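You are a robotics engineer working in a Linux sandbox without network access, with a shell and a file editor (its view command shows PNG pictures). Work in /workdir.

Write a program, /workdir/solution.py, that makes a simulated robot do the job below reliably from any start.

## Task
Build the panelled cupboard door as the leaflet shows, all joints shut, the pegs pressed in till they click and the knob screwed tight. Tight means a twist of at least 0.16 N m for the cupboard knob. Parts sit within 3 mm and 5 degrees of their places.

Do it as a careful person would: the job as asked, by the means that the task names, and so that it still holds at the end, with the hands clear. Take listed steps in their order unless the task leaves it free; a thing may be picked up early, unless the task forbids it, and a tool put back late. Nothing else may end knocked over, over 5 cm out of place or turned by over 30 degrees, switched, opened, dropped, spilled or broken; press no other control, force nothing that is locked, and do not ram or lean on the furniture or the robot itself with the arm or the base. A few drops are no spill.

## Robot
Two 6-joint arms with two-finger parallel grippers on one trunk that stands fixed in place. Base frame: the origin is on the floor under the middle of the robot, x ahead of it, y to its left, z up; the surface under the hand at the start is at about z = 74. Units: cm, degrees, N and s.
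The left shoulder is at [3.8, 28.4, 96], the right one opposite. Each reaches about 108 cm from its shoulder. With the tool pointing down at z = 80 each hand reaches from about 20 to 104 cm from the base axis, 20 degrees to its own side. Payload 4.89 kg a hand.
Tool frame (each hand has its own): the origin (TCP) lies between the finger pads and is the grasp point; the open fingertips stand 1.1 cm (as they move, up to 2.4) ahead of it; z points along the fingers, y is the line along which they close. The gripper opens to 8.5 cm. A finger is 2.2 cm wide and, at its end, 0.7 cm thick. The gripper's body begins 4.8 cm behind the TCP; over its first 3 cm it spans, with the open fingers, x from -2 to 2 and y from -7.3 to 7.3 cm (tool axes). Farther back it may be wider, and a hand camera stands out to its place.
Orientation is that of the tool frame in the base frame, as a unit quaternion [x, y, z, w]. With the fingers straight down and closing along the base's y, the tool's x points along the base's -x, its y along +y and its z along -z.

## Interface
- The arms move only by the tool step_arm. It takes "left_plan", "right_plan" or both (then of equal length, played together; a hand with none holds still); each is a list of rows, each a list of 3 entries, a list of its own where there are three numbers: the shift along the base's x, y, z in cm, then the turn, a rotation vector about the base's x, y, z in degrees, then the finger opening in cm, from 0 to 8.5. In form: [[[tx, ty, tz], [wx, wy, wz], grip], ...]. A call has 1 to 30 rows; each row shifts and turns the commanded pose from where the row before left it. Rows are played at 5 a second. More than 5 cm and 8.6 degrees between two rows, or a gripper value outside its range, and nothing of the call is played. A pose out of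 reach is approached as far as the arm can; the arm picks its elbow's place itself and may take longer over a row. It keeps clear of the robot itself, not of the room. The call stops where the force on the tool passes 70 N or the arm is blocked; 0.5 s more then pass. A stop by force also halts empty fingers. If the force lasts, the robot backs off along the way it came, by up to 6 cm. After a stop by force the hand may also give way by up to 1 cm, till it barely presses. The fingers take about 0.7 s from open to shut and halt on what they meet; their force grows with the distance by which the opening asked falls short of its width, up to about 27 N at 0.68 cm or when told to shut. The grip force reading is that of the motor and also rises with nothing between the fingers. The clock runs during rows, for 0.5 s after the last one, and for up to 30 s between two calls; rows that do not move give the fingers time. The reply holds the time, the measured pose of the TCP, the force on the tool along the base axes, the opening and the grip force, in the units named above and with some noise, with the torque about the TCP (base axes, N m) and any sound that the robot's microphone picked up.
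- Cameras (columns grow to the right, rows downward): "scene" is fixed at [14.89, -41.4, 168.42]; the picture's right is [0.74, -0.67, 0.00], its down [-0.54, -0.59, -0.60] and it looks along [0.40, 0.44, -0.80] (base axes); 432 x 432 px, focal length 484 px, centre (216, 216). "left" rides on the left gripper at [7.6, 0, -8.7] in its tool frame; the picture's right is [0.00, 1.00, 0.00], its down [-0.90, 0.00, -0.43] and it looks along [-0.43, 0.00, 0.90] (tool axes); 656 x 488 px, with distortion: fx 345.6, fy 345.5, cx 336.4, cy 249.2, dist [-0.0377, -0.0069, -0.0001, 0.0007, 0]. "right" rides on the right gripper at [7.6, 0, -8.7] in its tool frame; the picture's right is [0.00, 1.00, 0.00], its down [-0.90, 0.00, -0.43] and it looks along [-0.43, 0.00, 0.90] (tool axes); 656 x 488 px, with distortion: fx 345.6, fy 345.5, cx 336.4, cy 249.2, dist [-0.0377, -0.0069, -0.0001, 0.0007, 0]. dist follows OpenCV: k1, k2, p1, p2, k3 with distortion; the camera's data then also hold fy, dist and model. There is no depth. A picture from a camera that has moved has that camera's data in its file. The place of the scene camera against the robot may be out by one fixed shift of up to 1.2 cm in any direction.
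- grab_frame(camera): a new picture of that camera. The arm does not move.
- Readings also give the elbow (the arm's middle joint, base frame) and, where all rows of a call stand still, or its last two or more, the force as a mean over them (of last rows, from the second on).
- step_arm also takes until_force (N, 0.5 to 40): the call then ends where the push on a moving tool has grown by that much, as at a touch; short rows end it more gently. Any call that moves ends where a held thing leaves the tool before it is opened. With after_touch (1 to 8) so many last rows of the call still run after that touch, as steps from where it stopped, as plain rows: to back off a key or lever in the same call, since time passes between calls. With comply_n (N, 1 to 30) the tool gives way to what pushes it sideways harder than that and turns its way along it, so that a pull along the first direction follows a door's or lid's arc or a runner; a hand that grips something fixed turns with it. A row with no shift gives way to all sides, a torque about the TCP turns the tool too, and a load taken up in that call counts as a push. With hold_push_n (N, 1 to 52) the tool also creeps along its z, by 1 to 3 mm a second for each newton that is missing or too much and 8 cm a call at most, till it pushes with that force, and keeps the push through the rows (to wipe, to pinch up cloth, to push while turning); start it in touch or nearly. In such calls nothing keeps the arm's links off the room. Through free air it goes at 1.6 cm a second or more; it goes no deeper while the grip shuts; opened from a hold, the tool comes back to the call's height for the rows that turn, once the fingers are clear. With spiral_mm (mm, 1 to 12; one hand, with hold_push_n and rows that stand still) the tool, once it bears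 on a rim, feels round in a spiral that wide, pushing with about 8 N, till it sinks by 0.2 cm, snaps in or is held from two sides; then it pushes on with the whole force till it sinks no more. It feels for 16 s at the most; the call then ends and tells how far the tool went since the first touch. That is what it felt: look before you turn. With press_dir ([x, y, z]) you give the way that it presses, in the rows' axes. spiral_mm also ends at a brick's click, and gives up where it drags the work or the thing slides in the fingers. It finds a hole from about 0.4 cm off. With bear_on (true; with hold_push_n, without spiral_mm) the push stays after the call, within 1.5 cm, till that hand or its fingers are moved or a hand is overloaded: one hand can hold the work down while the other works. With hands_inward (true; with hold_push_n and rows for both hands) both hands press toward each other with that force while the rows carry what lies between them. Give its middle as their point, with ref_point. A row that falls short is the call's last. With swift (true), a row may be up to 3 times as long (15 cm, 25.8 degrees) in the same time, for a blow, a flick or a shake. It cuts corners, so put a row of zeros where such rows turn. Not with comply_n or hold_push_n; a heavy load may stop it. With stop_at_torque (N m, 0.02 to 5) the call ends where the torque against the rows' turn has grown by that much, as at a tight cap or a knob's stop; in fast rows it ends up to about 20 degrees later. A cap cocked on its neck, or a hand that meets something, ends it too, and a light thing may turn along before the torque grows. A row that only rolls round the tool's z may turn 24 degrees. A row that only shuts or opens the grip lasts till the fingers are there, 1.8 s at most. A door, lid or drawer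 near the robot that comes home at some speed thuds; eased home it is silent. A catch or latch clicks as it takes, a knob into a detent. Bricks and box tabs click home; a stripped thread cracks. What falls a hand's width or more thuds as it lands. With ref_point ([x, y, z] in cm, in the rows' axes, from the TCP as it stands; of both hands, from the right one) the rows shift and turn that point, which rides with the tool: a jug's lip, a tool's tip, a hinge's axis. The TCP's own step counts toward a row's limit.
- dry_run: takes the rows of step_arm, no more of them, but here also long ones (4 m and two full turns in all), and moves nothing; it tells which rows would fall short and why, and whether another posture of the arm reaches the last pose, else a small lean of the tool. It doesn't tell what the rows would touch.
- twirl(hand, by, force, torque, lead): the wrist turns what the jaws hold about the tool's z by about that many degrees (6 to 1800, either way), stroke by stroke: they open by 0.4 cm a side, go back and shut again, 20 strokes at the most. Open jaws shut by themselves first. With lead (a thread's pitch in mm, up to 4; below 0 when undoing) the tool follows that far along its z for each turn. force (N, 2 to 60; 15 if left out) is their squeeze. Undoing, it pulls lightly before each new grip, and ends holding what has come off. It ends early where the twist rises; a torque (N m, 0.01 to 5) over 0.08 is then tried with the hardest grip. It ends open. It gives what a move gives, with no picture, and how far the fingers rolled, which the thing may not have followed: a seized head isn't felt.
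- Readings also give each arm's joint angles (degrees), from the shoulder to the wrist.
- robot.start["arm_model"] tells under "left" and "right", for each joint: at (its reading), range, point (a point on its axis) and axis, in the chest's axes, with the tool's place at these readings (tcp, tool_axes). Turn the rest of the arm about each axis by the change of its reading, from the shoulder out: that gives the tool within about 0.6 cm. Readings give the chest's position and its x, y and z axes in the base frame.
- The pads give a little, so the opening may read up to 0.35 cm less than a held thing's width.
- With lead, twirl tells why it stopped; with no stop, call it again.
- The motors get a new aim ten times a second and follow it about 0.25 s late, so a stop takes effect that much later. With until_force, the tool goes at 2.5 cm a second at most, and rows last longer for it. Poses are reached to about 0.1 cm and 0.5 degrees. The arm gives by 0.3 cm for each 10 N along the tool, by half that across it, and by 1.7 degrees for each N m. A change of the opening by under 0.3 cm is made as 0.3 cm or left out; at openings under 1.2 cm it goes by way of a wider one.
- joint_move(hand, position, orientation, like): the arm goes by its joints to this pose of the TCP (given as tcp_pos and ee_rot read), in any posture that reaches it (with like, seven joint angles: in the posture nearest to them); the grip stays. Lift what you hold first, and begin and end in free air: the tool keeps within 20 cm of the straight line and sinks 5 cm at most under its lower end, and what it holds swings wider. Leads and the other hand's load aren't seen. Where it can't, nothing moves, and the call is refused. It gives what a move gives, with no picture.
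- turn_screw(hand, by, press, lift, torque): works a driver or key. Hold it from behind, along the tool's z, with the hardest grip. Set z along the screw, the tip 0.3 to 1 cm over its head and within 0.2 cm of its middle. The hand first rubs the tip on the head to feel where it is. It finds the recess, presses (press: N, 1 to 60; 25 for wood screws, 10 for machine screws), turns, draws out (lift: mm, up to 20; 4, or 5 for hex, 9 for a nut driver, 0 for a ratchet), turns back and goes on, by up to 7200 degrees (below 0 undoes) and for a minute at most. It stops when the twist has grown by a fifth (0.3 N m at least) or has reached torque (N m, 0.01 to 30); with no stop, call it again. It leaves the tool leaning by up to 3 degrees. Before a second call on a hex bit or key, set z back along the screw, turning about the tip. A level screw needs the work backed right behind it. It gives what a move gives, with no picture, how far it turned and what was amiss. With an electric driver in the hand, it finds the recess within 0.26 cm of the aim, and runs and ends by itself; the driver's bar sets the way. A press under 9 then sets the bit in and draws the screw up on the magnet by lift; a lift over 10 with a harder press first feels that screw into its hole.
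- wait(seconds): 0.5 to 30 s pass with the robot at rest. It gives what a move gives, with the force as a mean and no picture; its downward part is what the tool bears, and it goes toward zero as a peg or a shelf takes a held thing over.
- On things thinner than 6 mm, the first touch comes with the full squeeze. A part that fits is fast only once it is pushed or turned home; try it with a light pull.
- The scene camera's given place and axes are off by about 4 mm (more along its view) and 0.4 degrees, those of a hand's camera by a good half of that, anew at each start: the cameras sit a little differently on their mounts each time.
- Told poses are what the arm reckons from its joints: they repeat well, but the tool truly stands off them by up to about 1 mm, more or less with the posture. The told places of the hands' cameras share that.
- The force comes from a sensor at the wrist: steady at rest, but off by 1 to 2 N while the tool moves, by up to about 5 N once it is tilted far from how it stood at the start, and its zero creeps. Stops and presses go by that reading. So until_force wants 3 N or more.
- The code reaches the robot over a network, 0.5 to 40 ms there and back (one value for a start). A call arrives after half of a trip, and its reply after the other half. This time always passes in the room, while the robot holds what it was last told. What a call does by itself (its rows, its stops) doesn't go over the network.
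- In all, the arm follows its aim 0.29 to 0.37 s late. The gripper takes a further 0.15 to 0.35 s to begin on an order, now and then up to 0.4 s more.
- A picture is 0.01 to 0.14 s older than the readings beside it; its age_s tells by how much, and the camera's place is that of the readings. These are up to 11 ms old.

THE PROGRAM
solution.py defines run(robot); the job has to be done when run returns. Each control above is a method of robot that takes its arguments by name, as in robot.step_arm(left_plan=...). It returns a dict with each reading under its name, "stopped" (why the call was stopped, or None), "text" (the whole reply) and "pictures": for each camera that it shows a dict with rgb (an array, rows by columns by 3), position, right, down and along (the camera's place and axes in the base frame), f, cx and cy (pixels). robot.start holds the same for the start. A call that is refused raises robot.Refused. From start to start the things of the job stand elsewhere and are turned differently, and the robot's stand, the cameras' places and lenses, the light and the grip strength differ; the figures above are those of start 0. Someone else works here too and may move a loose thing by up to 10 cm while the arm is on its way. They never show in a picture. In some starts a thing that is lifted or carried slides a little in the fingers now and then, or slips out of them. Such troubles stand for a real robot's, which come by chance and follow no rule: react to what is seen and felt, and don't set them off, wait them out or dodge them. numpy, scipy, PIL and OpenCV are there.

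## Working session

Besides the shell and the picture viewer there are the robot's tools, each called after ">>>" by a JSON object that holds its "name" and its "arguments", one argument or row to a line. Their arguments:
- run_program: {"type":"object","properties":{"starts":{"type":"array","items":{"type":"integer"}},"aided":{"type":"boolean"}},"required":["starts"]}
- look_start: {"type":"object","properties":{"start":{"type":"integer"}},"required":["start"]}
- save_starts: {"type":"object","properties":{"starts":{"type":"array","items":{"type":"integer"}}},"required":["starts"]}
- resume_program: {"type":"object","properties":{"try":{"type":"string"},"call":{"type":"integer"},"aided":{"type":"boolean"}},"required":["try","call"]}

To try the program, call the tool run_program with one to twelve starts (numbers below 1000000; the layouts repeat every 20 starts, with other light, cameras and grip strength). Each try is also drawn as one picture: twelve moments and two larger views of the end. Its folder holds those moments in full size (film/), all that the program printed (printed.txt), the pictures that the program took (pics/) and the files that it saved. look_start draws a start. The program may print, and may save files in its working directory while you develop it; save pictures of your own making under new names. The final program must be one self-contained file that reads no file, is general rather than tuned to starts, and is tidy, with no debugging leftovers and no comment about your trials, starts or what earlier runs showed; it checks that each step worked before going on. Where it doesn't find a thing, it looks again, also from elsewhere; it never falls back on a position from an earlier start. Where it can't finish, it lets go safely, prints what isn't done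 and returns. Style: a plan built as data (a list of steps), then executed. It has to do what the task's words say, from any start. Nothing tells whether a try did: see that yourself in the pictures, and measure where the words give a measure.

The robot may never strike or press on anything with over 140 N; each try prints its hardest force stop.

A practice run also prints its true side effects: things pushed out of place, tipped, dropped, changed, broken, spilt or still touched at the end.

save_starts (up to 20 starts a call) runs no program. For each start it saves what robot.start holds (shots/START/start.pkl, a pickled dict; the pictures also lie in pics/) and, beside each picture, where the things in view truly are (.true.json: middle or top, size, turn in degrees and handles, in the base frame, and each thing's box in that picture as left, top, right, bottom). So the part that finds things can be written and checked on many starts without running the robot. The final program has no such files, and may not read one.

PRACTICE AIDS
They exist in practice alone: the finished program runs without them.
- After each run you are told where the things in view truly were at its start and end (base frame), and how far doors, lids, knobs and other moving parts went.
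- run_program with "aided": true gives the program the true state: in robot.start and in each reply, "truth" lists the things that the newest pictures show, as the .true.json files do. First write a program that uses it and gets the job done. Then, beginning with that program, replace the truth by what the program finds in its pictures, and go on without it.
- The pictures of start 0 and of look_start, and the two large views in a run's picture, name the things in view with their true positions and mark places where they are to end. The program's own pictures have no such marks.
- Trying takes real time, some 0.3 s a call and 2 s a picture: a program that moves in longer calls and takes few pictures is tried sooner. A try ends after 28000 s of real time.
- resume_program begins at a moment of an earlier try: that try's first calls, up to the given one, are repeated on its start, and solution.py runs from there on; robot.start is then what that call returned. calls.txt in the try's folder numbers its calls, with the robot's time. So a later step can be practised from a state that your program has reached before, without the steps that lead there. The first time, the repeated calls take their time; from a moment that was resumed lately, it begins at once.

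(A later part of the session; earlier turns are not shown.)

```bash
cd /workdir && cat src/60_handling.py
```

```text
# ---------------------------------------------------------------- looking and handling

class Workshop(Bench):
    """Looks at the things and moves them, one arm at a time while the other rests."""

    def travel(self, arm, goal, opening=None):
        if arm is not self.active:
            self.travel(self.active, self.active.rest)
            self.active = arm
        if opening is not None:
            arm.opening = opening
        load = []
        if self.held:
            thing, grip, pose = self.held
            tool = grip.tool(pose)
            load = [np.pad((to_world(pose, rim(thing.kind)) - tool[:3]) @ rotation(tool), ((0, 0), (0, 1)))]
        for tool in self.route(arm, goal, load):
            if np.abs(wrap(tool - arm.tool)).max() > .6:
                arm.move(tool)
        if opening is not None and abs(arm.reading('opening') - opening) > .3:
            arm.jaws(opening)
        if self.held and not arm.holds(self.held[0].kind.width):
            raise Trouble(f'the {self.held[0].name} has left the fingers')

    def view(self, arm):
        view = arm.view()
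        if self.table is None:
            view.set_tint(grid(np.arange(58, 86), np.arange(-40, 41), TABLE))
            return view
        bare = grid(*(np.arange(low, high) for low, high in self.table), TABLE).reshape(-1, 3)
        bare = bare[((bare < self.leaflet.min_bound) | (bare > self.leaflet.max_bound)).any(1)]
        view.set_tint(bare[~covered(bare, view.position, self.solids())])
        return view

    def measure(self, thing, views):
        """Where the views show a thing that is near its last place; None if they do not."""
        if thing is self.knob:
            score, pose = find_knob(views, thing.pose[:2, None] + (-1.5, 1.5), [])
            return pose if score > (.28 if len(views) == 1 else .47) else None
        pose, share = fit(thing.kind, thing.pose, views, self.solids(thing))
        return pose if share > .3 else None

    def locate(self, arm, thing, views=None):
        """Updates a thing's place from a new picture, or from the given ones."""
        views = views or [self.view(arm)]
        pose = self.measure(thing, views)
        if pose is None:
            raise Trouble(f'the {thing.name} is not seen where it lay')
        thing.place = pose
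        return views[0]

    def survey(self):
        """Looks over the whole table, each time from other places, and finds all that is not where it lay."""
        sway = np.array([(0, 0, 0, 0, 0), (-3, 4, -2, 10, 0), (1, -4, -4, -10, 0)][self.surveys % 3])
        self.surveys += 1
        self.inspector = None
        views = []
        for arm in sorted(self.arms, key=lambda arm: arm is not self.active):
            for x, y, z, lean in ((56, 11, 114, -10), (74, 11, 112, 0), (74, 42, 112, 0), (56, 42, 114, -10)):
                self.travel(arm, sway + (x, 4 + y * arm.side, z, 0, lean), 8.5)
                views.append(self.view(arm))
        if self.site is None:
            self.find_fixtures(views)
        for view in views:
            view.hide(self.leaflet.points)
        for thing in self.things[1:]:
            if thing.place is not None and thing.base is None:
                thing.place = self.measure(thing, views)
        for kind, height, mark in ((STILE, 2.7, brassiness), (PANEL, 2, None), (BLOCK, 2, None), (RAIL, 2.4, paleness)):
            lost = [thing for thing in self.things if thing.place is None and thing.kind.boxes == kind.boxes]
            if lost:
                self.find_parts(views, lost, height, mark)
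        if self.knob.place is None:
            score, pose = find_knob(views, self.table + (1, -1), self.solids())
            if score < .4:
                raise Trouble('the knob is not found')
            self.knob.place = pose

    def find_fixtures(self, views):
        batten = find_batten(views)
        if batten is None:
            raise Trouble('the batten is not found')
        self.batten.place = fit(BATTEN, batten, views)[0]
        self.table, self.leaflet = find_table(views, batten), ConvexHull(find_leaflet(views, batten))

    def find_parts(self, views, lost, height, mark):
        """Finds parts of one shape, and tells them apart by a mark that rises from the first to the last."""
        kind = lost[-1].kind
        chart = Chart(views, self.table + (-2, 2), height)
        likeness = np.max([chart.like(thing.kind.colour) for thing in lost], 0)
        solids, poses = self.solids(), []
        for thing in lost:
            for taken, pose in solids:
                likeness *= outside(taken, to_local(pose, chart.points)) > .5
            score, pose = chart.match(kind, likeness, prior=-1. * (chart.points[..., 0] > self.table[0, 1] - 1.5))
            pose, share = max((fit(kind, pose + (0, 0, flip), views, solids) for flip in (0, 180)), key=lambda found: found[1])
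            if score < .2 or share < .25:
                raise Trouble(f'a {thing.name} is not found')
            poses.append(pose)
            solids.append((kind, pose))
        if kind is BLOCK:
            poses[0][2] = self.block_yaw = self.block_yaw + wrap(poses[0][2] - self.block_yaw, 180)
        for thing, pose in zip(lost, sorted(poses, key=lambda pose: mark(views, pose)) if mark else poses):
            thing.place, thing.groove_seen = pose, False

    def unseat(self, part):
        """Notes that a part no longer sits in the door."""
        self.done.discard(part.slot.name)
        part.slot = None
        if part is self.knob_stile:
            for inner in self.built():
                inner.place, inner.base = inner.pose, None

    def find_groove(self, rail):
        """Looks at an end rail's sides, and turns its pose so that the groove is on its +y side."""
        depths = {}
        for side, arm in itertools.product((1, -1), self.arms_near(rail)):
            tool = self.vantage(arm, rail.pose - (0, 0, 90 * side), (-3.5, 0, 7))
            if tool is None or side in depths or max(depths.values(), default=0) > .3:
                continue
            self.travel(arm, tool, 0)
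            depth = groove_depth(self.locate(arm, rail), rail.pose, side, self.solids(rail))
            if depth is not None:
                depths[side] = depth
        if sum(side * (depth - .17) for side, depth in depths.items()) < 0:
            rail.place = rail.place + (0, 0, 180)
        rail.groove_seen = len(depths) == 2 or max(depths.values(), default=0) > .3

    def inspect(self, arm):
        """Looks at the door from above. Parts that are seen off their places count as not built in."""
        tool = self.vantage(arm, compose(self.door, (-12, 0, 0)), (1.9, 0, 19))
        if tool is None:
            raise Trouble('the door cannot be looked at from above')
        self.travel(arm, tool, 8.5)
        views = [self.view(arm)]
        for part in self.built():
            if part.base is None:
                self.locate(arm, part, views)
        self.inspector = arm
        if self.knob.base and stud_is_bare(views[0], self.knob_stile.pose):
            self.knob.kind, self.knob.base, self.knob.place = KNOB, None, None
            self.done -= {'knob set', 'knob tight'}
            raise Trouble('the knob is not on its stud')
        for part in self.built():
            if (abs(self.lag(part, part.slot)) > (.3, .6, 4)).any():
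                self.unseat(part)
        if self.built() == [self.hinge] and (abs(relative(self.site, self.door)) > (.5, 3, 2)).any():
            self.unseat(self.hinge)

    def approach(self, thing, grip, pose):
        """Hovers over a thing and looks at it anew. The poses are the thing's own or, where it is symmetric, alike."""
        turned = relative(thing.pose, pose)
        self.travel(grip.arm, raised(grip.tool(pose), HOVER), 8.5)
        self.locate(grip.arm, thing.base or thing)
        return compose(thing.pose, turned)

    def grasp(self, thing, grip, pose):
        """From above a thing, comes down round it and closes the fingers."""
        arm = grip.arm
        arm.opening = grip.opening
        arm.move(raised(grip.tool(pose), HOVER - 1.5), .08)
        if arm.touch(grip.tool(pose), 6):
            raise Trouble(f'the fingers met something on their way down to the {thing.name}')
        self.held = thing, grip, None
        arm.jaws(0)
        if not arm.holds(thing.kind.width):
            raise Trouble(f'the fingers shut to {arm.reading("opening")} cm, which is not the {thing.name}')

    def lift(self, thing, grip, pose):
        pose = self.approach(thing, grip, pose)
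        self.grasp(thing, grip, pose)
        self.held = thing, grip, pose
        grip.arm.move(raised(grip.tool(pose), HOVER))

    def lower(self, pose):
        """Lowers the held thing at a pose till it rests. Gives how far above the table's level that is."""
        _, grip, _ = self.held
        tool = grip.tool(pose)
        self.travel(grip.arm, raised(tool, HOVER))
        grip.arm.touch(raised(tool, 1), 5)
        for force in (4, 12):
            grip.arm.touch(raised(tool, -.8), force, .2)
            if grip.arm.tool[2] - tool[2] < 1:
                break
        return grip.arm.tool[2] - tool[2]

    def let_go(self):
        (thing, grip, _), self.held = self.held, None
        grip.arm.jaws(max(grip.arm.reading('opening'), thing.kind.width + RELEASE))
        grip.arm.move(raised(grip.arm.tool, HOVER))

    def carry(self, thing, grip, start, goal):
        self.lift(thing, grip, start)
        if self.lower(goal) > 1:
            raise Trouble(f'something lies where the {thing.name} was to be set down')
        thing.place = goal
        self.let_go()
        self.locate(grip.arm, thing)

    def park(self, thing, onward=None, **limits):
        """Moves a thing off the door's ground; with an onward pose, to where one grip can take it on to that."""
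        if thing is self.knob:
            self.right_knob()
        spots = self.free_spots(thing, thing.pose if onward is None else onward)
        if onward is not None:
            spots = list(itertools.islice((spot for spot in spots if self.choose_grip(thing, spot[1], [(0, onward)], **limits)), 16))
        choice = self.choose_grip(thing, thing.pose, spots)
        if choice is None:
            raise Trouble(f'there is no way to move the {thing.name} aside')
        self.carry(thing, *choice)

    def way_to(self, thing, goal, **limits):
        """A grip that takes a thing to the goal, if need be after moving it or its nearest neighbour."""
        if not self.choose_grip(thing, thing.pose, [(0, thing.pose)]):
            others = [other for other in self.loose() if other is not thing]
            if others:
                self.park(min(others, key=lambda other: outside(other.kind, to_local(other.pose, to_world(thing.pose, rim(thing.kind)))).min()))
        if not self.choose_grip(thing, thing.pose, [(0, goal)], **limits):
            self.park(thing, goal, **limits)
        choice = self.choose_grip(thing, thing.pose, [(0, goal)], **limits)
        if choice is None:
            raise Trouble(f'no grip takes the {thing.name} to its place')
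        return choice

    def look_down(self, thing):
        """A picture from straight above a thing."""
        for height, yaw, arm in itertools.product((8, 14), (0, 45, -45, 90, -90, 135, -135), self.arms_near(thing)):
            tool = self.vantage(arm, np.append(thing.pose[:2], yaw), (7, 0, height))
            if tool is not None:
                self.travel(arm, tool, 8.5)
                return self.view(arm)
        raise Trouble(f'the {thing.name} cannot be looked at from above')

    def right_knob(self):
        """Looks how the knob rests, and turns it over till it stands on its foot."""
        knob = self.knob
        for _ in range(6):
            kind, score, pose = knob_attitude(self.look_down(knob), knob.pose)
            if score < .3:
                raise Trouble('the knob is not seen where it lay')
            knob.kind, knob.place = kind, pose
            if kind is KNOB:
                return
            self.tip_knob(KNOB if kind is LYING_KNOB else LYING_KNOB)
        raise Trouble('the knob does not stand up')

    def tip_knob(self, after):
        """Takes the knob with the tool leaning one way, and sets it down a quarter turn over, as the kind after.
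        Where it lies badly for that, only moves it to where it lies well."""
        knob, kind = self.knob, self.knob.kind
        spots = [pose for near in (knob.pose, *corners((50, 65), (-40, -25, 25, 40), (0,)))
                 for _, spot in self.free_spots(knob, near)[:1] for pose in alike(KNOB, spot)]
        takes = [Grip(arm, kind, kind.shifts[0], 0, 20, kind.floors[0], 1.6) for arm in self.arms_near(knob)]
        for take in takes:
            put = Grip(take.arm, after, 0, 0, take.lean - 90, kind.half[0] - take.shift - 1.25, RELEASE)
            start, goal = self.easiest(knob, take, alike(kind, knob.pose)), self.easiest(knob, put, spots)
            if start is not None and goal is not None:
                break
        else:
            good = [(0, spot) for spot in spots if any(self.easiest(knob, take, [spot]) is not None for take in takes)]
            choice = self.choose_grip(knob, knob.pose, good)
            if choice is None:
                raise Trouble('there is no room to turn the knob over')
            (take, start, goal), put = choice, choice[0]
        self.travel(take.arm, raised(take.tool(start), HOVER), take.opening)
        self.grasp(knob, take, start)
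        take.arm.move(raised(take.tool(start), 2 * HOVER))
        self.held = knob, put, goal
        self.lower(goal)
        knob.place = goal
        self.let_go()

    def secure(self):
        """Puts back what is still held, or else sets it down on the spot; then lets go and lifts the hand."""
        arm = self.active
        if self.held:
            thing, _, pose = self.held
            if pose is not None and arm.holds(thing.kind.width):
                try:
                    arm.rise()
                    self.lower(pose)
                except Trouble:
                    arm.touch(raised(arm.tool, TABLE - arm.tool[2]), 5)
            self.let_go()
        arm.rise()

    def take_stock(self):
        """After a trouble, frees the hand and looks where everything now is."""
        self.secure()
        self.survey()
        if self.hinge.slot:
            self.inspect(self.active)
```

```bash
cd /workdir && cat src/70_steps.py src/80_run.py
```

```text
# ---------------------------------------------------------------- the steps

def look_around(shop):
    for arm in shop.arms:
        shop.travel(arm, arm.rest)
    shop.survey()


def true_camera(shop, index):
    """Measures how a hand's camera sits, by looking at resting parts with the wrist turned all round."""
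    arm = shop.arms[index]
    parts = [thing for thing in shop.loose() if thing is not shop.knob]
    for part in sorted(parts, key=lambda part: np.linalg.norm(part.pose[:2] - (60, 30 * arm.side))):
        x, y, _ = part.pose
        heading = -Posture(arm.side, np.array([x, y, 90, 0, 0])).roll
        tools = [np.array([x, y + aside, TABLE + height, heading + roll, 0]) for height, aside, rolls in
                 ((18, 3, (45, 135)), (9.5, 0, (135, 45, -45, -135)), (18, -3, (-135, -45))) for roll in rolls]
        if all(shop.room(arm, tool, 8.5, shop.solids()) > 2 for tool in tools):
            break
    else:
        raise Trouble(f'the {arm.name} hand has no room to turn above any part')
    views = []
    for tool in tools:
        shop.travel(arm, tool, 8.5)
        views.append(shop.view(arm))
    mount = calibrate(views, [(thing.kind, thing.pose) for thing in parts if np.linalg.norm(thing.pose[:2] - (x, y)) < 22])
    if mount is None:
        raise Trouble(f'the views of the {arm.name} camera do not agree')
    arm.mount = mount


def lay_out(shop):
    shop.survey()
    shop.choose_site()


def in_lane(shop, part, slot):
    behind, aside, yaw = shop.lag(part, slot)
    return -slot.lane - 3 < behind < .5 and abs(aside) < (5 if part is shop.hinge else 1) and abs(yaw) < 10


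def join(shop, slot):
    """Brings a part to the start of its lane, slides it home and looks whether it sits."""
    start = compose(shop.door, np.add(slot.place, (-slot.lane, 0, 0)))
    part = min((thing for thing in shop.loose() if thing.name == slot.part),
               key=lambda thing: np.linalg.norm((thing.pose - start)[:2]))
    for thing in shop.in_the_way(slot, part):
        shop.park(thing)
    for _ in range(3):
        if part.kind is RAIL and not part.groove_seen:
            shop.find_groove(part)
        if in_lane(shop, part, slot):
            break
        shop.carry(part, *shop.way_to(part, start))
    else:
        raise Trouble(f'the {part.name} does not lie in its lane')
    if part is shop.knob_stile:
        straighten_rails(shop)
    slide(shop, part, slot)
    if part is shop.knob_stile:
        for inner in shop.built():
            if inner.kind is not STILE:
                inner.base, inner.place = shop.hinge, relative(SLOTS[0].place, np.array(inner.slot.place))
    shop.inspect(shop.active)
    if part.slot is None:
        raise Trouble(f'the {part.name} is not seen sitting in its place')


def straighten_rails(shop):
    """Slides those rails home again whose free tenons would miss the knob stile's mortises."""
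    for rail in shop.built():
        _, aside, yaw = shop.lag(rail, rail.slot)
        if rail.kind.boxes == RAIL.boxes and abs(aside - RAIL.half[0] * np.radians(yaw)) > .24:
            slide(shop, rail, rail.slot)


def slide(shop, part, slot):
    """Holds a part on the table and pushes it along its lane till it stops; feels sideways if it stops short."""
    part.place = part.pose - (0, 0, wrap(part.pose[2] - shop.door[2] - slot.place[2]) - shop.lag(part, slot)[2])
    choice = shop.choose_grip(part, part.pose, [(0, compose(shop.door, slot.place))], symmetry=360)
    if choice is None:
        raise Trouble(f'no grip slides the {part.name} home')
    grip, arm = choice[0], choice[0].arm
    if shop.hinge.slot and arm is not shop.inspector:
        shop.inspect(arm)
    shop.grasp(part, grip, shop.approach(part, grip, part.pose))
    start = shop.lag(part, slot)[0]

    def tool(behind, aside=0):
        return grip.tool(compose(shop.door, np.add(slot.place, (behind, aside, 0))))

    arm.touch(tool(start), 12, .3)
    short = -start
    for aside in (0, .15, -.15, .3, -.3):
        arm.touch(tool(max(start, -short - 1.2), aside), 12, .4)
        if not arm.touch(tool(max(start, -1), aside), 15, .4):
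            arm.touch(tool(2, aside), 20 if part is shop.knob_stile else 12, .15)
        short = (tool(0) - arm.tool)[:3] @ turn(shop.door[2])[:, 0]
        if short < .3:
            part.place, part.slot = compose(shop.door, slot.place), slot
            shop.let_go()
            return
    arm.touch(tool(-slot.lane), 20, .4)
    part.place = compose(shop.door, np.add(slot.place, (-slot.lane, 0, 0)))
    raise Trouble(f'the {part.name} stops {short:.1f} cm short of its place')


def square_door(shop):
    """Presses the knob stile toward the batten and shifts it sideways till the joints are shut and square."""
    stile, ahead, left = shop.knob_stile, *turn(shop.site[2]).T[:2]
    for tolerance in (1, 1, 1.3, 1.6, None):
        shop.inspect(shop.active)
        if stile.slot is None:
            raise Trouble('the knob stile is not seen sitting in its place')
        off = shop.lag(stile, stile.slot)
        if (abs(off) < np.multiply((.1, .1, .3), tolerance or 2)).all():
            return
        choice = tolerance and shop.choose_grip(stile, stile.pose, [(0, stile.pose)])
        if not choice:
            raise Trouble(f'the knob stile stays {np.hypot(*off[:2]):.1f} cm and {abs(off[2]):.1f} degrees off its place')
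        grip, arm = choice[0], choice[0].arm
        shop.travel(arm, raised(grip.tool(stile.pose), HOVER), grip.opening)
        shop.grasp(stile, grip, stile.pose)
        flush = grip.tool((*stile.pose[:2], shop.site[2] - 90))
        arm.touch(flush, 12, .2)
        arm.touch(flush + (*(2 * ahead), 0, 0), 15, .15)
        arm.play([STILL] * 5 + [(-off[1] / 5 * left, STILL[1])] * 5 + [STILL] * 3, hold_push_n=15, press_dir=list(ahead))
        shop.let_go()


def search_pattern(step, along, across):
    """Points of a honeycomb within an ellipse, from the middle outward."""
    points = [((i + j % 2 / 2) * step, j * step * .87) for i in range(-9, 10) for j in range(-9, 10)]
    return sorted((p for p in points if np.hypot(p[0] / along, p[1] / across) <= 1), key=lambda p: np.hypot(p[0] / along, p[1] / across))


def set_peg(shop, stile_name, along):
    """Takes a peg and lets it into a hole of a stile."""
    stile = next(thing for thing in shop.built() if thing.name == stile_name)
    spot = np.array([along, .7, 0])
    hole = compose(stile.pose, spot)
    spare = sorted((peg for peg in shop.pegs if peg.place is not None and peg.base not in shop.built()),
                   key=lambda peg: np.linalg.norm((peg.pose - hole)[:2]))
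    for peg in spare:
        if choice := shop.choose_grip(peg, peg.pose, [(0, hole)]):
            break
    else:
        raise Trouble('no peg can be brought to the hole')
    grip, start, goal = choice
    arm, turned = grip.arm, spot + relative(hole, goal)
    shop.lift(peg, grip, start)
    shop.travel(arm, raised(grip.tool(goal), HOVER))
    shop.locate(arm, stile)
    arm.clicks = 0
    for offset in search_pattern(.3, .95, .55):
        tool = grip.tool(compose(compose(stile.pose, turned), (*offset, 0)))
        arm.move(raised(tool, 3), .08)
        arm.touch(raised(tool, -.7), 6, .3)
        if arm.tool[2] - tool[2] < .6:
            break
        arm.move(raised(arm.tool, tool[2] + 3 - arm.tool[2]))
    else:
        raise Trouble('the peg does not go into the hole')
    peg.base, peg.place = stile, spot
    shop.let_go()


def press_peg(shop, stile_name, along):
    """Presses a peg that stands in its hole with the shut fingers till it clicks."""
    peg = next(peg for peg in shop.pegs if peg.base and peg.base.name == stile_name and peg.place[0] == along)
    choice = shop.choose_grip(peg, peg.pose, [(0, peg.pose)], boxes=((0, 0, 0, 0),), floors=(4.75,))
    if choice is None:
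        raise Trouble('no hand can press the peg')
    grip, pose, _ = choice
    arm, tool = grip.arm, grip.tool(pose)
    shop.travel(arm, raised(tool, 3), 0)
    arm.clicks = 0
    arm.move(raised(tool, 1.5), .1)
    arm.touch(raised(tool, -3.5), 30, .2)
    if not arm.clicks:
        arm.play([STILL] * 25, hold_push_n=52, press_dir=[0, 0, -1])
    arm.move(raised(tool, 3))
    if not arm.clicks:
        raise Trouble('the peg does not click')


def seat_knob(shop):
    """Feels the knob onto the stud and gives it its first half turn."""
    knob, stile = shop.knob, shop.knob_stile
    shop.right_knob()
    grip, start, goal = shop.way_to(knob, compose(stile.pose, (*STUD[:2], 0)), level=THICK, lean=0)
    arm = grip.arm
    shop.lift(knob, grip, start)
    yaw = goal[2] - Posture(arm.side, grip.tool(goal)).roll

    def tool(spot, offset, height):
        return raised(grip.tool(compose((*compose(stile.pose, (*spot, 0))[:2], yaw), (*offset, 0))), height)

    def feel(spot, offset, level):
        """The height at which the knob's foot comes to rest, by the tool."""
        arm.move(tool(spot, offset, level + .7), .04)
        arm.touch(tool(spot, offset, level - 1.2), 4, .1)
        height = arm.tool[2] - tool(spot, offset, 0)[2]
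        arm.move(raised(arm.tool, level + .7 - height))
        return height

    shop.travel(arm, tool(STUD[:2], (0, 0), HOVER + 1))
    shop.locate(arm, stile)
    top = feel(STUD[:2] + (-2.2, 0), (0, 0), THICK + .3) + STUD[2] - THICK
    arm.move(raised(arm.tool, 1.5))
    for offset in search_pattern(.11, .75, .4):
        arm.move(tool(STUD[:2], offset, top + .4), .04)
        arm.touch(tool(STUD[:2], offset, top - 1.5), 4, .1)
        sunk = tool(STUD[:2], offset, top)[2] - arm.tool[2]
        if .25 < sunk < .8:
            break
        arm.move(raised(arm.tool, sunk + .4))
    else:
        raise Trouble('the knob does not go onto the stud')
    arm.play([((0, 0, 0), (0, 0, -8))] * 18, hold_push_n=5)
    knob.kind, knob.base, knob.place = SEATED_KNOB, stile, np.array([*STUD[:2], 0])
    shop.held = knob, grip, None


def screw_knob(shop):
    """Turns the knob till the twist rises."""
    if not shop.held:
        choice = shop.choose_grip(shop.knob, shop.knob.pose, [(0, shop.knob.pose)])
        if choice is None:
            raise Trouble('no hand can take the knob on its stud')
        grip, pose, _ = choice
        shop.travel(grip.arm, raised(grip.tool(pose), HOVER), grip.opening)
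        shop.grasp(shop.knob, grip, pose)
    arm = shop.active
    centre = arm.tool[:2]
    for _ in range(12):
        stopped = arm.call('twirl', hand=arm.name, by=360, force=20, torque=.25, lead=1)
        if stopped and 'torque asked' in stopped:
            shop.let_go()
            return
        if stopped:
            raise Trouble(stopped)
        arm.move(np.array([*centre, *arm.tool[2:4], 0]), .1)
    raise Trouble('the knob does not come tight')


# ---------------------------------------------------------------- the plan

@dataclass(frozen=True)
class Step:
    name: str
    action: callable
    arguments: tuple = ()


PEG_HOLES = [(stile, where, along * way) for stile, way in (('hinge stile', 1), ('knob stile', -1))
             for where, along in (('left', 12.5), ('middle', 0), ('right', -12.5))]

PLAN = [Step('first look', look_around),
        *(Step(f'{name} camera', true_camera, (index,)) for index, name in enumerate(SIDE)),
        Step('site of the door', lay_out),
        *(Step(slot.name, join, (slot,)) for slot in SLOTS),
        Step('joints shut', square_door),
        *(Step(f'{where} peg of the {stile} {state}', action, (stile, along)) for stile, where, along in PEG_HOLES
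          for state, action in (('set', set_peg), ('pressed', press_peg))),
        Step('knob set', seat_knob),
        Step('knob tight', screw_knob),
        Step('door square', square_door)]

ATTEMPTS = 6


def run(robot):
    shop = Workshop(robot)
    attempts = {step.name: 0 for step in PLAN}
    troubled = False
    while (left := [step for step in PLAN if step.name not in shop.done]) and attempts[left[0].name] < ATTEMPTS:
        step = left[0]
        try:
            if troubled:
                shop.take_stock()
                troubled = False
            else:
                step.action(shop, *step.arguments)
                shop.done.add(step.name)
                attempts[step.name] += 1
        except Exception as trouble:
            print(f'{step.name}: {trouble}')
            attempts[step.name] += 1
            troubled = True
    try:
        shop.secure()
        shop.travel(shop.active, shop.active.rest)
    except Trouble as trouble:
        print(f'standing clear: {trouble}')
    print('Not done: ' + ', '.join(step.name for step in left) if left else 'The door is built.')
```

```bash
cd /workdir && ls runs | tail -30; cat dev/brief.sh dev/lg.sh; cat dev/logger.py; cat dev/replay.py; cat devbuild.sh build.sh
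```

```text
019_start37
019_start39
020_start0
020_start1
020_start12
020_start16
020_start2
020_start4
020_start6
020_start9
021_start0
021_start11
021_start15
021_start18
021_start19
021_start2
021_start5
021_start7
022_start40
022_start41
022_start42
022_start43
022_start44
022_start45
022_start48
022_start52
022_start53
022_start55
022_start56
022_start58
#!/bin/bash
# brief.sh run start : steps, troubles, measures outside surveys
awk '/STEP/{st=$0} /survey/{insv=1;next} /#/{insv=(insv && $3=="pic"); next} {if(!insv || /PRINT|STEP|UNSEAT|found|None/) print}' /workdir/runs/$1_start$2/log.txt | cut -c1-${3:-150}
#!/bin/bash
# lg.sh run start : log without the plain travel lines
grep -v -E '^ *[0-9.]+ +#[0-9]+ (pic|survey|true_camera|look_around)' /workdir/runs/$1_start$2/log.txt | cut -c1-${3:-190}


# ================================================================ DEV ONLY
import time as _time, sys as _sys, traceback as _tb, builtins as _b, pickle as _pk
_log = open('log.txt', 'w'); _S = {}
def L(*a): _log.write(f"{_S.get('t', 0):6.1f} " + ' '.join(str(x) for x in a) + '\n'); _log.flush()
def print(*a): L('PRINT', *a); _b.print(*[str(x)[:130] for x in a])
def R2(x, n=2): return None if x is None else np.round(np.array(x, float), n).tolist()
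_NM = {'dark rail': 'dark middle rail', 'panel': 'raised panel', 'peg block': 'joint peg block', 'knob': 'cupboard knob', 'peg': 'joint peg'}
def _err(name, pose):
    T = [t for t in _S.get('truth') or [] if t['name'] == _NM.get(name, name)]
    if not T or pose is None: return ''
    t = min(T, key=lambda t: np.hypot(*(pose[:2] - t['centre'][:2])))
    add = 180 if 'stile' in name else 90 if name in ('end rail', 'dark rail', 'panel') else 0
    return f"err {R2(pose[:2] - t['centre'][:2])} {wrap(pose[2] - t['yaw'] - add, 360 if 'stile' in name or name == 'end rail' else 180) * (name != 'knob'):.1f} tilt {t['tilt']}"
class _Proxy:
    def __init__(s, r): s.r = r; s.start = r.start; s.Refused = r.Refused; s.n = 0
    def __getattr__(s, k):
        def f(**a):
            o = getattr(s.r, k)(**a); s.n += 1; _S['t'] = o.get('clock', _S.get('t', 0)); _S['n'] = s.n
            if k == 'grab_frame':
                _S['truth'] = o.get('truth'); L(f"  #{s.n} pic {a['camera']}"); return o
            h = a.get('hand') or ('left' if 'left_plan' in a else 'right')
            fn = _sys._getframe(2)
            while fn.f_code.co_name in ('play', 'call', 'move', 'touch', 'jaws', 'travel'): fn = fn.f_back
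            ex = {x: v for x, v in a.items() if x not in ('hand', 'left_plan', 'right_plan')}
            q = Rotation.from_quat(o[h + '_ee_rot']).as_matrix(); yaw = np.degrees(np.arctan2(-q[0, 1], q[1, 1]))
            L(f"  #{s.n} {fn.f_code.co_name} {h[0]} p{o[h + '_tcp_pos']} y{yaw:.1f} l{np.degrees(np.arctan2(q[:, 2] @ turn(yaw)[:, 0], -q[2, 2])):.1f} F{o[h + '_contact_force']} g{o[h + '_opening']}",
              ex or '', (o['stopped'] or '')[:160].replace('the force on the tool changed by as much as was asked; the commanded pose now lies on the row', 'FORCE@').split('@')[0], o.get('heard') or '')
            return o
        return f
def _wrapf(owner, name, after):
    g = getattr(owner, name)
    def f(*a, **k):
        r = g(*a, **k); after(r, *a, **k); return r
    setattr(owner, name, f)
_fit = fit
def fit(*a, **k):
    r = _fit(*a, **k); _S['share'] = r[1]; return r
_fk = find_knob
def find_knob(*a, **k):
    r = _fk(*a, **k); _S['share'] = r[0]; return r
_gd = groove_depth
def groove_depth(v, p, side, o):
    r = _gd(v, p, side, o); L('groove', side, R2(r)); return r
_cal = calibrate
def calibrate(*a):
    r = _cal(*a); L('mount', R2(r)); return r
_wrapf(Workshop, 'measure', lambda r, s, t, v: L('measure', t.name, R2(t.pose), '->', R2(r), f"q{_S['share']:.2f}", _err(t.name, r)))
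_wrapf(Workshop, 'find_parts', lambda r, s, v, lost, *a: [L('found', t.name, R2(t.pose), _err(t.name, t.pose)) for t in lost])
_wrapf(Workshop, 'find_groove', lambda r, s, t: L('grooved', R2(t.pose), t.groove_seen, _err(t.name, t.pose)))
_wrapf(Workshop, 'inspect', lambda r, s, a: L('door', a.name, R2(relative(s.site, s.door)), *[f'{t.slot.name[0]}{t.slot.name.split()[1][0]}{R2(s.lag(t, t.slot))}' for t in s.built() if t is not s.hinge and t.base is None]))
_wrapf(Workshop, 'unseat', lambda r, s, t: L('UNSEAT', t.name))
_wrapf(Workshop, 'grasp', lambda r, s, t, g, p: L('grasped', t.name, g.arm.name, g.shift, g.flip, g.lean, g.floor, g.slack))
_ka = knob_attitude
def knob_attitude(v, n):
    r = _ka(v, n); L('attitude', R2(r[1]), {KNOB: 'up', LYING_KNOB: 'lying', UPENDED_KNOB: 'upended'}[r[0]], R2(r[2]), _err('knob', r[2])); return r
_ts = Workshop.take_stock
def _take(s):
    try: _ts(s)
    except Trouble: raise
    except Exception: L(_tb.format_exc()); raise
Workshop.take_stock = _take
def _mk(st):
    def act(shop, *a):
        L('STEP', st.name); _S['shop'] = shop
        r = [arm.robot for arm in shop.arms]; rp = [arm.reply for arm in shop.arms]
        for arm in shop.arms: arm.robot = arm.reply = None
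        _pk.dump(_dump(shop), open(f"state_{_S.get('n', 0)}.pkl", 'wb'))
        for arm, x, y in zip(shop.arms, r, rp): arm.robot, arm.reply = x, y
        try: st.action(shop, *a)
        except Trouble: raise
        except Exception: L(_tb.format_exc()); raise
    return Step(st.name, act, st.arguments)
def _dump(shop):
    al = shop.things + shop.pegs
    return dict(things=[(t.place, None if t.base is None else al.index(t.base), None if t.slot is None else t.slot.name, t.groove_seen) for t in al],
                table=shop.table, leaflet=None if shop.leaflet is None else shop.leaflet.points, site=shop.site, done=set(shop.done), surveys=shop.surveys,
                block_yaw=shop.block_yaw, mounts=[a.mount for a in shop.arms], openings=[a.opening for a in shop.arms], active=shop.arms.index(shop.active))
def _load(shop, d):
    al = shop.things + shop.pegs
    for t, (p, b, sl, g) in zip(al, d['things']):
        t.place, t.base, t.slot, t.groove_seen = p, None if b is None else al[b], next((s for s in SLOTS if s.name == sl), None), g
    shop.table, shop.site, shop.done, shop.surveys, shop.block_yaw = d['table'], d['site'], d['done'], d['surveys'], d['block_yaw']
    shop.leaflet = ConvexHull(d['leaflet']); shop.active = shop.arms[d['active']]
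    for a, m, o in zip(shop.arms, d['mounts'], d['openings']): a.mount, a.opening = m, o
PLAN = [_mk(s) for s in PLAN]
_run = run
RESUME = None
def run(robot):
    if RESUME:
        init = Workshop.__init__
        def again(s, r): init(s, r); _load(s, _pk.loads(bytes.fromhex(RESUME)))
        Workshop.__init__ = again
    try: _run(_Proxy(robot))
    except Exception: L(_tb.format_exc()); _b.print(_tb.format_exc()[-400:])
import sys,os,json,pickle,glob,re; sys.path.insert(0,'/workdir/dev')
from cam import load
from sol import *
import sol
np.set_printoptions(suppress=True,linewidth=200,precision=2)
src=open('/workdir/dev/logger.py').read(); exec(src[src.index('def _load'):src.index('PLAN = [_mk')])
class FR: start={}
def state(run,n):
    d=f'/workdir/runs/{run}/'; k=max(int(re.findall(r'state_(\d+)',f)[0]) for f in glob.glob(d+'state_*') if int(re.findall(r'state_(\d+)',f)[0])<=n)
    shop=Workshop(FR); _load(shop,pickle.load(open(d+f'state_{k}.pkl','rb'))); return shop
def pic(run,n,shop=None,opening=8.5):
    ns=[int(x) for x in re.findall(r'#(\d+) pic',open(f'/workdir/runs/{run}/log.txt').read())]
    fs=sorted((f for f in glob.glob(f'/workdir/runs/{run}/pics/*.png') if '/000_' not in f),key=lambda f:int(os.path.basename(f).split('_')[0])); assert len(fs)>=len(ns)-1,(len(fs),len(ns))
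    f=fs[ns.index(n)]; h=f[:-4].split('_')[-1]
    shop=shop or state(run,n); arm=shop.arms[h=='right']
    class A: view=staticmethod(lambda:View(load(f[:-4]),opening,arm.mount))
    return shop.view(A)
def draw(v,kind,pose,others=(),scale=2):
    im=cv2.resize(v.rgb[:,:,::-1].astype(np.uint8),None,fx=scale,fy=scale,interpolation=cv2.INTER_CUBIC)
    m=cv2.resize(v.open_pixels,None,fx=scale,fy=scale); im[m==0]=im[m==0]//2+np.uint8([60,0,0])
    for e in edges_in([v],kind,pose,others,0):
        e.lock(); ok=(abs(e.misfit(pose))<1.5)&(e.weight>.2)
        for p,o in zip(v.project(e.points),ok): cv2.circle(im,tuple(int(x) for x in (p+.5)*scale),1,(0,255,0) if o else (0,0,255),-1)
    return im
#!/bin/bash
# devbuild.sh [state.pkl] : solution.py with the logger; with a state, resumes from it
cd /workdir; ./build.sh; cat dev/sol.py dev/logger.py > solution.py
if [ -n "$1" ]; then python3 - "$1" <<'P'
import sys,pickle,numpy as np
s=open('solution.py').read(); s=s.replace("RESUME = None","RESUME = '%s'"%open(sys.argv[1],'rb').read().hex()); open('solution.py','w').write(s)
P
fi
#!/bin/bash
cd /workdir; cat src/[0-9]*.py > ${1:-dev/sol.py}
```

```bash
cd /workdir && ls runs/022_start52 runs/022_start43 | head -40; grep -n -i "slip\|left the\|peg" runs/022_start52/printed.txt | head -30; grep -n -i "slip\|left the\|peg" runs/022_start43/printed.txt | head
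```

```text
runs/022_start43:
calls.txt
film
film.png
log.txt
pics
printed.txt
solution.py
state_0.pkl
state_123.pkl
state_169.pkl
state_19.pkl
state_197.pkl
state_223.pkl
state_262.pkl
state_289.pkl
state_319.pkl
state_320.pkl
state_349.pkl
state_35.pkl
state_377.pkl
state_405.pkl
state_433.pkl
state_461.pkl
state_52.pkl
state_69.pkl
state_82.pkl

runs/022_start52:
calls.txt
film
film.png
log.txt
pics
printed.txt
solution.py
state_0.pkl
state_124.pkl
state_174.pkl
state_19.pkl
2:middle peg of the hinge stile set: stopped in row 4 (right hand): the held thing left the tool; the commanded pose is now the meas
3:middle peg of the hinge stile pressed: the peg does not click
4:middle peg of the hinge stile pressed: the peg does not click
5:middle peg of the hinge stile pressed: the peg does not click
6:middle peg of the hinge stile pressed: the peg does not click
7:middle peg of the hinge stile pressed: the peg does not click
8:middle peg of the hinge stile pressed: the peg does not click
9:Not done: middle peg of the hinge stile pressed, right peg of the hinge stile set, right peg of the hinge stile pressed, left peg 
2:left peg of the hinge stile set: stopped in row 6 (right hand): the held thing left the tool; the commanded pose is now the measur
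3:left peg of the hinge stile set: the fingers shut to 0.0 cm, which is not the peg
4:left peg of the hinge stile set: the fingers shut to 0.0 cm, which is not the peg
5:left peg of the hinge stile set: the fingers shut to 0.0 cm, which is not the peg
6:left peg of the hinge stile set: the fingers shut to 0.0 cm, which is not the peg
7:left peg of the hinge stile set: the fingers shut to 0.0 cm, which is not the peg
8:Not done: left peg of the hinge stile set, left peg of the hinge stile pressed, middle peg of the hinge stile set, middle peg of t
```

```bash
cd /workdir && awk '/STEP middle peg of the hinge stile set/{p=1} p' runs/022_start52/log.txt | grep -v -E "#[0-9]+ (survey)" | cut -c1-170 | head -90; ls runs/022_start52/pics | tail -12
```

```text
 603.3 STEP middle peg of the hinge stile set
 608.3   #344 approach l p[49.94, 51.87, 104.01] y-0.3 l-0.5 F[0.5, -0.3, -0.4] g0.0   
 611.8   #345 approach r p[85.09, -18.37, 86.56] y45.5 l15.1 F[-0.5, -0.6, 0.3] g8.52   
 611.8   #346 pic right
 611.8 measure peg block [82.89, -21.16, 75.48] -> [82.79, -21.26, 75.21] q0.87 err [-0.01, -0.06] 0.2 tilt 0
 613.6   #347 grasp r p[85.16, -18.61, 85.23] y45.0 l15.0 F[-0.2, -0.4, 0.8] g2.52   
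 614.6   #348 grasp r p[85.09, -18.57, 85.12] y45.6 l14.7 F[-0.3, -0.2, 0.8] g2.52   
 617.2   #349 grasp r p[85.15, -18.57, 80.09] y45.0 l15.1 F[0.0, 0.2, 0.2] g2.52 {'until_force': 6}  
 618.5   #350 grasp r p[85.15, -18.58, 80.09] y45.0 l15.1 F[0.1, 0.2, 0.6] g0.87   
 618.5 grasped peg right 0 0 15 3.5 1.6
 619.9   #351 lift r p[85.16, -18.56, 86.66] y45.5 l15.2 F[-0.3, 0.2, 0.8] g0.0  stopped in row 4 (right hand): the held thing left the tool; the commanded pose is now th
 619.9 PRINT middle peg of the hinge stile set: stopped in row 4 (right hand): the held thing left the tool; the commanded pose is now the measured one
 621.2   #352 let_go r p[85.16, -18.56, 86.65] y45.5 l15.2 F[-0.3, 0.1, 0.7] g1.41   
 622.4   #353 let_go r p[85.14, -18.56, 93.15] y45.5 l15.2 F[-0.3, -0.2, 0.2] g1.41   
 623.4   #354 rise r p[85.14, -18.56, 93.14] y45.5 l15.2 F[-0.4, 0.0, 0.0] g1.41   
 626.3   #356 pic right
 628.3   #358 pic right
 630.8   #360 pic right
 632.7   #362 pic right
 637.5   #365 pic left
 639.5   #367 pic left
 642.0   #369 pic left
 643.9   #371 pic left
 643.9 measure hinge stile [89.51, 2.89, 90.02] -> [89.69, 2.85, 89.79] q0.87 err [0.19, 0.05] -0.2 tilt 0
 643.9 measure knob stile [73.11, 2.98, -90.31] -> [73.23, 2.98, -90.18] q0.91 err [0.13, 0.08] -0.2 tilt 0
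 643.9 measure peg block [82.79, -21.26, 75.21] -> [82.92, -21.32, 75.42] q0.78 
 643.9 measure knob [75.82, -19.5, 0.0] -> [75.87, -19.5, 0.0] q0.58 err [0.07, 0.0] 0.0 tilt 0
 648.5   #372 inspect l p[81.9, 2.75, 94.95] y-0.0 l0.0 F[0.2, 0.5, -0.1] g8.52   
 648.5   #373 pic left
 648.5 measure hinge stile [89.69, 2.85, 89.79] -> [89.56, 2.87, 89.93] q0.88 err [0.06, 0.07] -0.1 tilt 0
 648.5 measure knob stile [73.23, 2.98, -90.18] -> [73.17, 2.97, -89.96] q0.92 err [0.07, 0.07] 0.0 tilt 0
 648.5 door left [-0.09, -0.13, 0.11] ks[0.01, 0.08, 0.1]
 648.5 STEP middle peg of the hinge stile set
 652.9   #374 approach l p[49.94, 51.99, 103.96] y-0.0 l0.0 F[0.0, 0.0, -0.2] g8.52   
 656.4   #375 approach r p[85.37, -18.62, 86.64] y45.3 l14.6 F[-0.6, 0.0, 0.4] g8.52   
 656.4   #376 pic right
 656.4 measure peg block [82.92, -21.32, 75.42] -> [82.78, -21.26, 75.23] q0.87 err [-0.02, -0.06] 0.2 tilt 0
 658.2   #377 grasp r p[85.06, -18.58, 85.16] y45.3 l15.1 F[-0.4, 0.5, 0.3] g2.52   
 661.0   #378 grasp r p[85.08, -18.59, 80.16] y45.3 l15.1 F[-0.8, 0.3, 0.3] g2.52 {'until_force': 6}  
 662.4   #379 grasp r p[85.08, -18.59, 80.15] y45.3 l15.1 F[-0.7, 0.0, 0.3] g0.87   
 662.4 grasped peg right 0 0 15 3.5 1.6
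 663.9   #380 lift r p[85.1, -18.59, 86.58] y45.3 l15.1 F[-0.2, 0.0, -0.1] g0.87   
 666.4   #381 set_peg r p[88.43, 2.62, 86.75] y29.8 l14.9 F[-0.5, -0.3, -0.4] g0.87   
 666.4   #382 pic right
 666.4 measure hinge stile [89.56, 2.87, 89.93] -> [89.51, 2.68, 89.77] q0.66 err [0.01, -0.12] -0.2 tilt 0
 667.7   #383 set_peg r p[88.48, 2.44, 83.07] y29.7 l15.2 F[-0.4, -0.1, 0.3] g0.87   
 668.8   #384 set_peg r p[88.38, 2.43, 83.1] y29.7 l14.5 F[-0.1, 0.0, 0.2] g0.87   
 670.9   #385 set_peg r p[88.37, 2.49, 81.93] y29.7 l15.2 F[0.4, 0.1, 0.6] g0.87 {'until_force': 6} stopped in row 8 (right hand): FORCE 
 671.9   #386 set_peg r p[88.41, 2.47, 83.11] y29.7 l15.2 F[-0.7, -0.6, -0.4] g0.87   
 673.0   #387 set_peg r p[88.08, 2.25, 83.15] y29.7 l14.9 F[-0.3, -0.1, -0.3] g0.87   
 674.0   #388 set_peg r p[88.12, 2.36, 83.08] y30.3 l14.7 F[-0.8, -0.2, -0.1] g0.87   
 676.0   #389 set_peg r p[88.18, 2.33, 81.96] y29.7 l14.9 F[-0.3, -0.2, 0.5] g0.87 {'until_force': 6} stopped in row 7 (right hand): FORCE 
 677.0   #390 set_peg r p[88.15, 2.34, 83.06] y29.7 l14.9 F[-0.1, -0.1, 0.1] g0.87   
 678.1   #391 set_peg r p[88.62, 2.64, 83.17] y29.8 l15.1 F[-0.4, 0.1, 0.4] g0.87   
 680.5   #392 set_peg r p[88.66, 2.64, 81.22] y29.8 l14.9 F[-0.3, -0.1, 0.4] g0.87 {'until_force': 6} stopped in row 9 (right hand): FORCE 
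 681.5   #393 set_peg r p[88.67, 2.62, 83.12] y29.7 l14.9 F[-0.6, 0.1, 0.2] g0.87   
 682.6   #394 set_peg r p[88.38, 2.12, 83.12] y29.8 l15.2 F[-0.5, -0.1, 0.7] g0.87   
 684.6   #395 set_peg r p[88.42, 2.13, 81.9] y29.8 l15.2 F[-0.5, -0.1, 0.0] g0.87 {'until_force': 6} stopped in row 8 (right hand): FORCE 
 685.7   #396 set_peg r p[88.42, 2.11, 83.08] y29.7 l14.8 F[-0.6, -0.2, -0.2] g0.87   
 686.7   #397 set_peg r p[88.1, 2.59, 83.23] y29.8 l15.1 F[-0.2, -0.6, 0.3] g0.87   
 687.8   #398 set_peg r p[88.12, 2.63, 83.12] y29.7 l14.8 F[-0.4, -1.0, 0.3] g0.87   
 689.8   #399 set_peg r p[88.17, 2.64, 81.83] y29.7 l15.0 F[-0.7, 0.3, 0.6] g0.87 {'until_force': 6} stopped in row 8 (right hand): FORCE 
 690.9   #400 set_peg r p[88.17, 2.63, 83.1] y29.8 l15.2 F[-0.4, -0.1, -0.6] g0.87   
 691.9   #401 set_peg r p[88.66, 2.28, 83.17] y29.7 l15.0 F[-0.1, -0.1, 0.1] g0.87   
 694.1   #402 set_peg r p[88.68, 2.29, 81.76] y29.7 l15.0 F[0.0, -0.4, -0.2] g0.87 {'until_force': 6} stopped in row 8 (right hand): FORCE 
 695.1   #403 set_peg r p[88.63, 2.33, 83.16] y29.9 l14.8 F[-0.4, -0.4, -0.3] g0.87   
 696.2   #404 set_peg r p[88.4, 2.7, 83.15] y29.8 l15.3 F[-0.4, -0.4, 0.0] g0.87   
 698.3   #405 set_peg r p[88.42, 2.68, 81.71] y29.8 l15.1 F[-0.4, -0.2, 0.4] g0.87 {'until_force': 6} stopped in row 8 (right hand): FORCE 
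 699.3   #406 set_peg r p[88.44, 2.68, 83.16] y29.8 l15.1 F[-0.4, -0.2, -0.2] g0.87   
 700.4   #407 set_peg r p[87.88, 2.2, 83.12] y29.8 l14.9 F[-0.4, -0.3, -0.4] g0.87   
 702.6   #408 set_peg r p[87.89, 2.2, 81.64] y29.7 l14.9 F[-0.5, -0.5, -0.2] g0.87 {'until_force': 6} stopped in row 8 (right hand): FORCE 
 703.6   #409 set_peg r p[87.89, 2.19, 83.09] y29.7 l14.9 F[-0.1, 0.3, 0.0] g0.87   
 704.6   #410 set_peg r p[88.89, 2.72, 83.23] y29.7 l14.9 F[0.3, -0.6, 0.1] g0.87   
 705.7   #411 set_peg r p[88.9, 2.75, 83.13] y29.8 l15.2 F[0.2, -0.6, 0.0] g0.87   
 708.0   #412 set_peg r p[88.98, 2.79, 81.5] y29.7 l15.1 F[-1.6, -0.5, 1.4] g0.87 {'until_force': 6} stopped in row 9 (right hand): FORCE 
 709.1   #413 set_peg r p[88.91, 2.79, 83.14] y29.8 l15.2 F[-0.5, 0.3, -0.3] g0.87   
 710.1   #414 set_peg r p[88.12, 1.98, 83.11] y29.8 l14.9 F[-0.1, 0.2, -0.6] g0.87   
 712.5   #415 set_peg r p[88.19, 1.99, 81.47] y29.7 l14.7 F[-0.5, -0.4, 0.4] g0.87 {'until_force': 6} stopped in row 9 (right hand): FORCE 
 713.5   #416 set_peg r p[88.17, 2.01, 83.19] y29.8 l14.9 F[-0.3, -0.4, -0.6] g0.87   
 714.5   #417 set_peg r p[87.83, 2.45, 83.1] y29.8 l14.9 F[0.2, -0.6, 0.0] g0.87   
 717.0   #418 set_peg r p[87.91, 2.44, 81.36] y29.7 l14.9 F[-0.4, -0.2, 0.1] g0.87 {'until_force': 6} stopped in row 9 (right hand): FORCE 
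 718.0   #419 set_peg r p[87.89, 2.44, 83.1] y29.7 l14.9 F[0.2, -0.4, -0.7] g0.87   
 719.0   #420 set_peg r p[88.8, 2.42, 83.14] y29.8 l15.1 F[-1.2, -0.1, -0.3] g0.87   
 720.1   #421 set_peg r p[89.0, 2.46, 83.14] y29.8 l14.9 F[-0.3, -0.7, -0.4] g0.87   
 721.1   #422 set_peg r p[88.99, 2.47, 83.14] y29.8 l14.9 F[-0.3, -0.7, -0.4] g0.87   
 723.6   #423 set_peg r p[88.9, 2.41, 81.19] y29.8 l15.1 F[-0.1, -0.3, 0.1] g0.87 {'until_force': 6} stopped in row 10 (right hand): FORCE 
 724.7   #424 set_peg r p[88.85, 2.42, 83.18] y29.7 l14.9 F[-0.6, 0.0, -0.5] g0.87   
 725.7   #425 set_peg r p[88.66, 2.94, 83.19] y29.8 l15.1 F[-0.2, -0.3, 0.2] g0.87   
 728.4   #426 set_peg r p[88.7, 2.95, 81.03] y29.7 l15.2 F[-0.8, -0.2, 0.3] g0.87 {'until_force': 6} stopped in row 11 (right hand): FORCE 
 729.4   #427 set_peg r p[88.66, 2.91, 83.11] y29.8 l14.7 F[0.0, 0.0, -0.2] g0.87   
608_left.json
608_left.png
611_right.json
611_right.png
613_right.json
613_right.png
615_right.json
615_right.png
617_right.json
617_right.png
619_right.json
619_right.png
```

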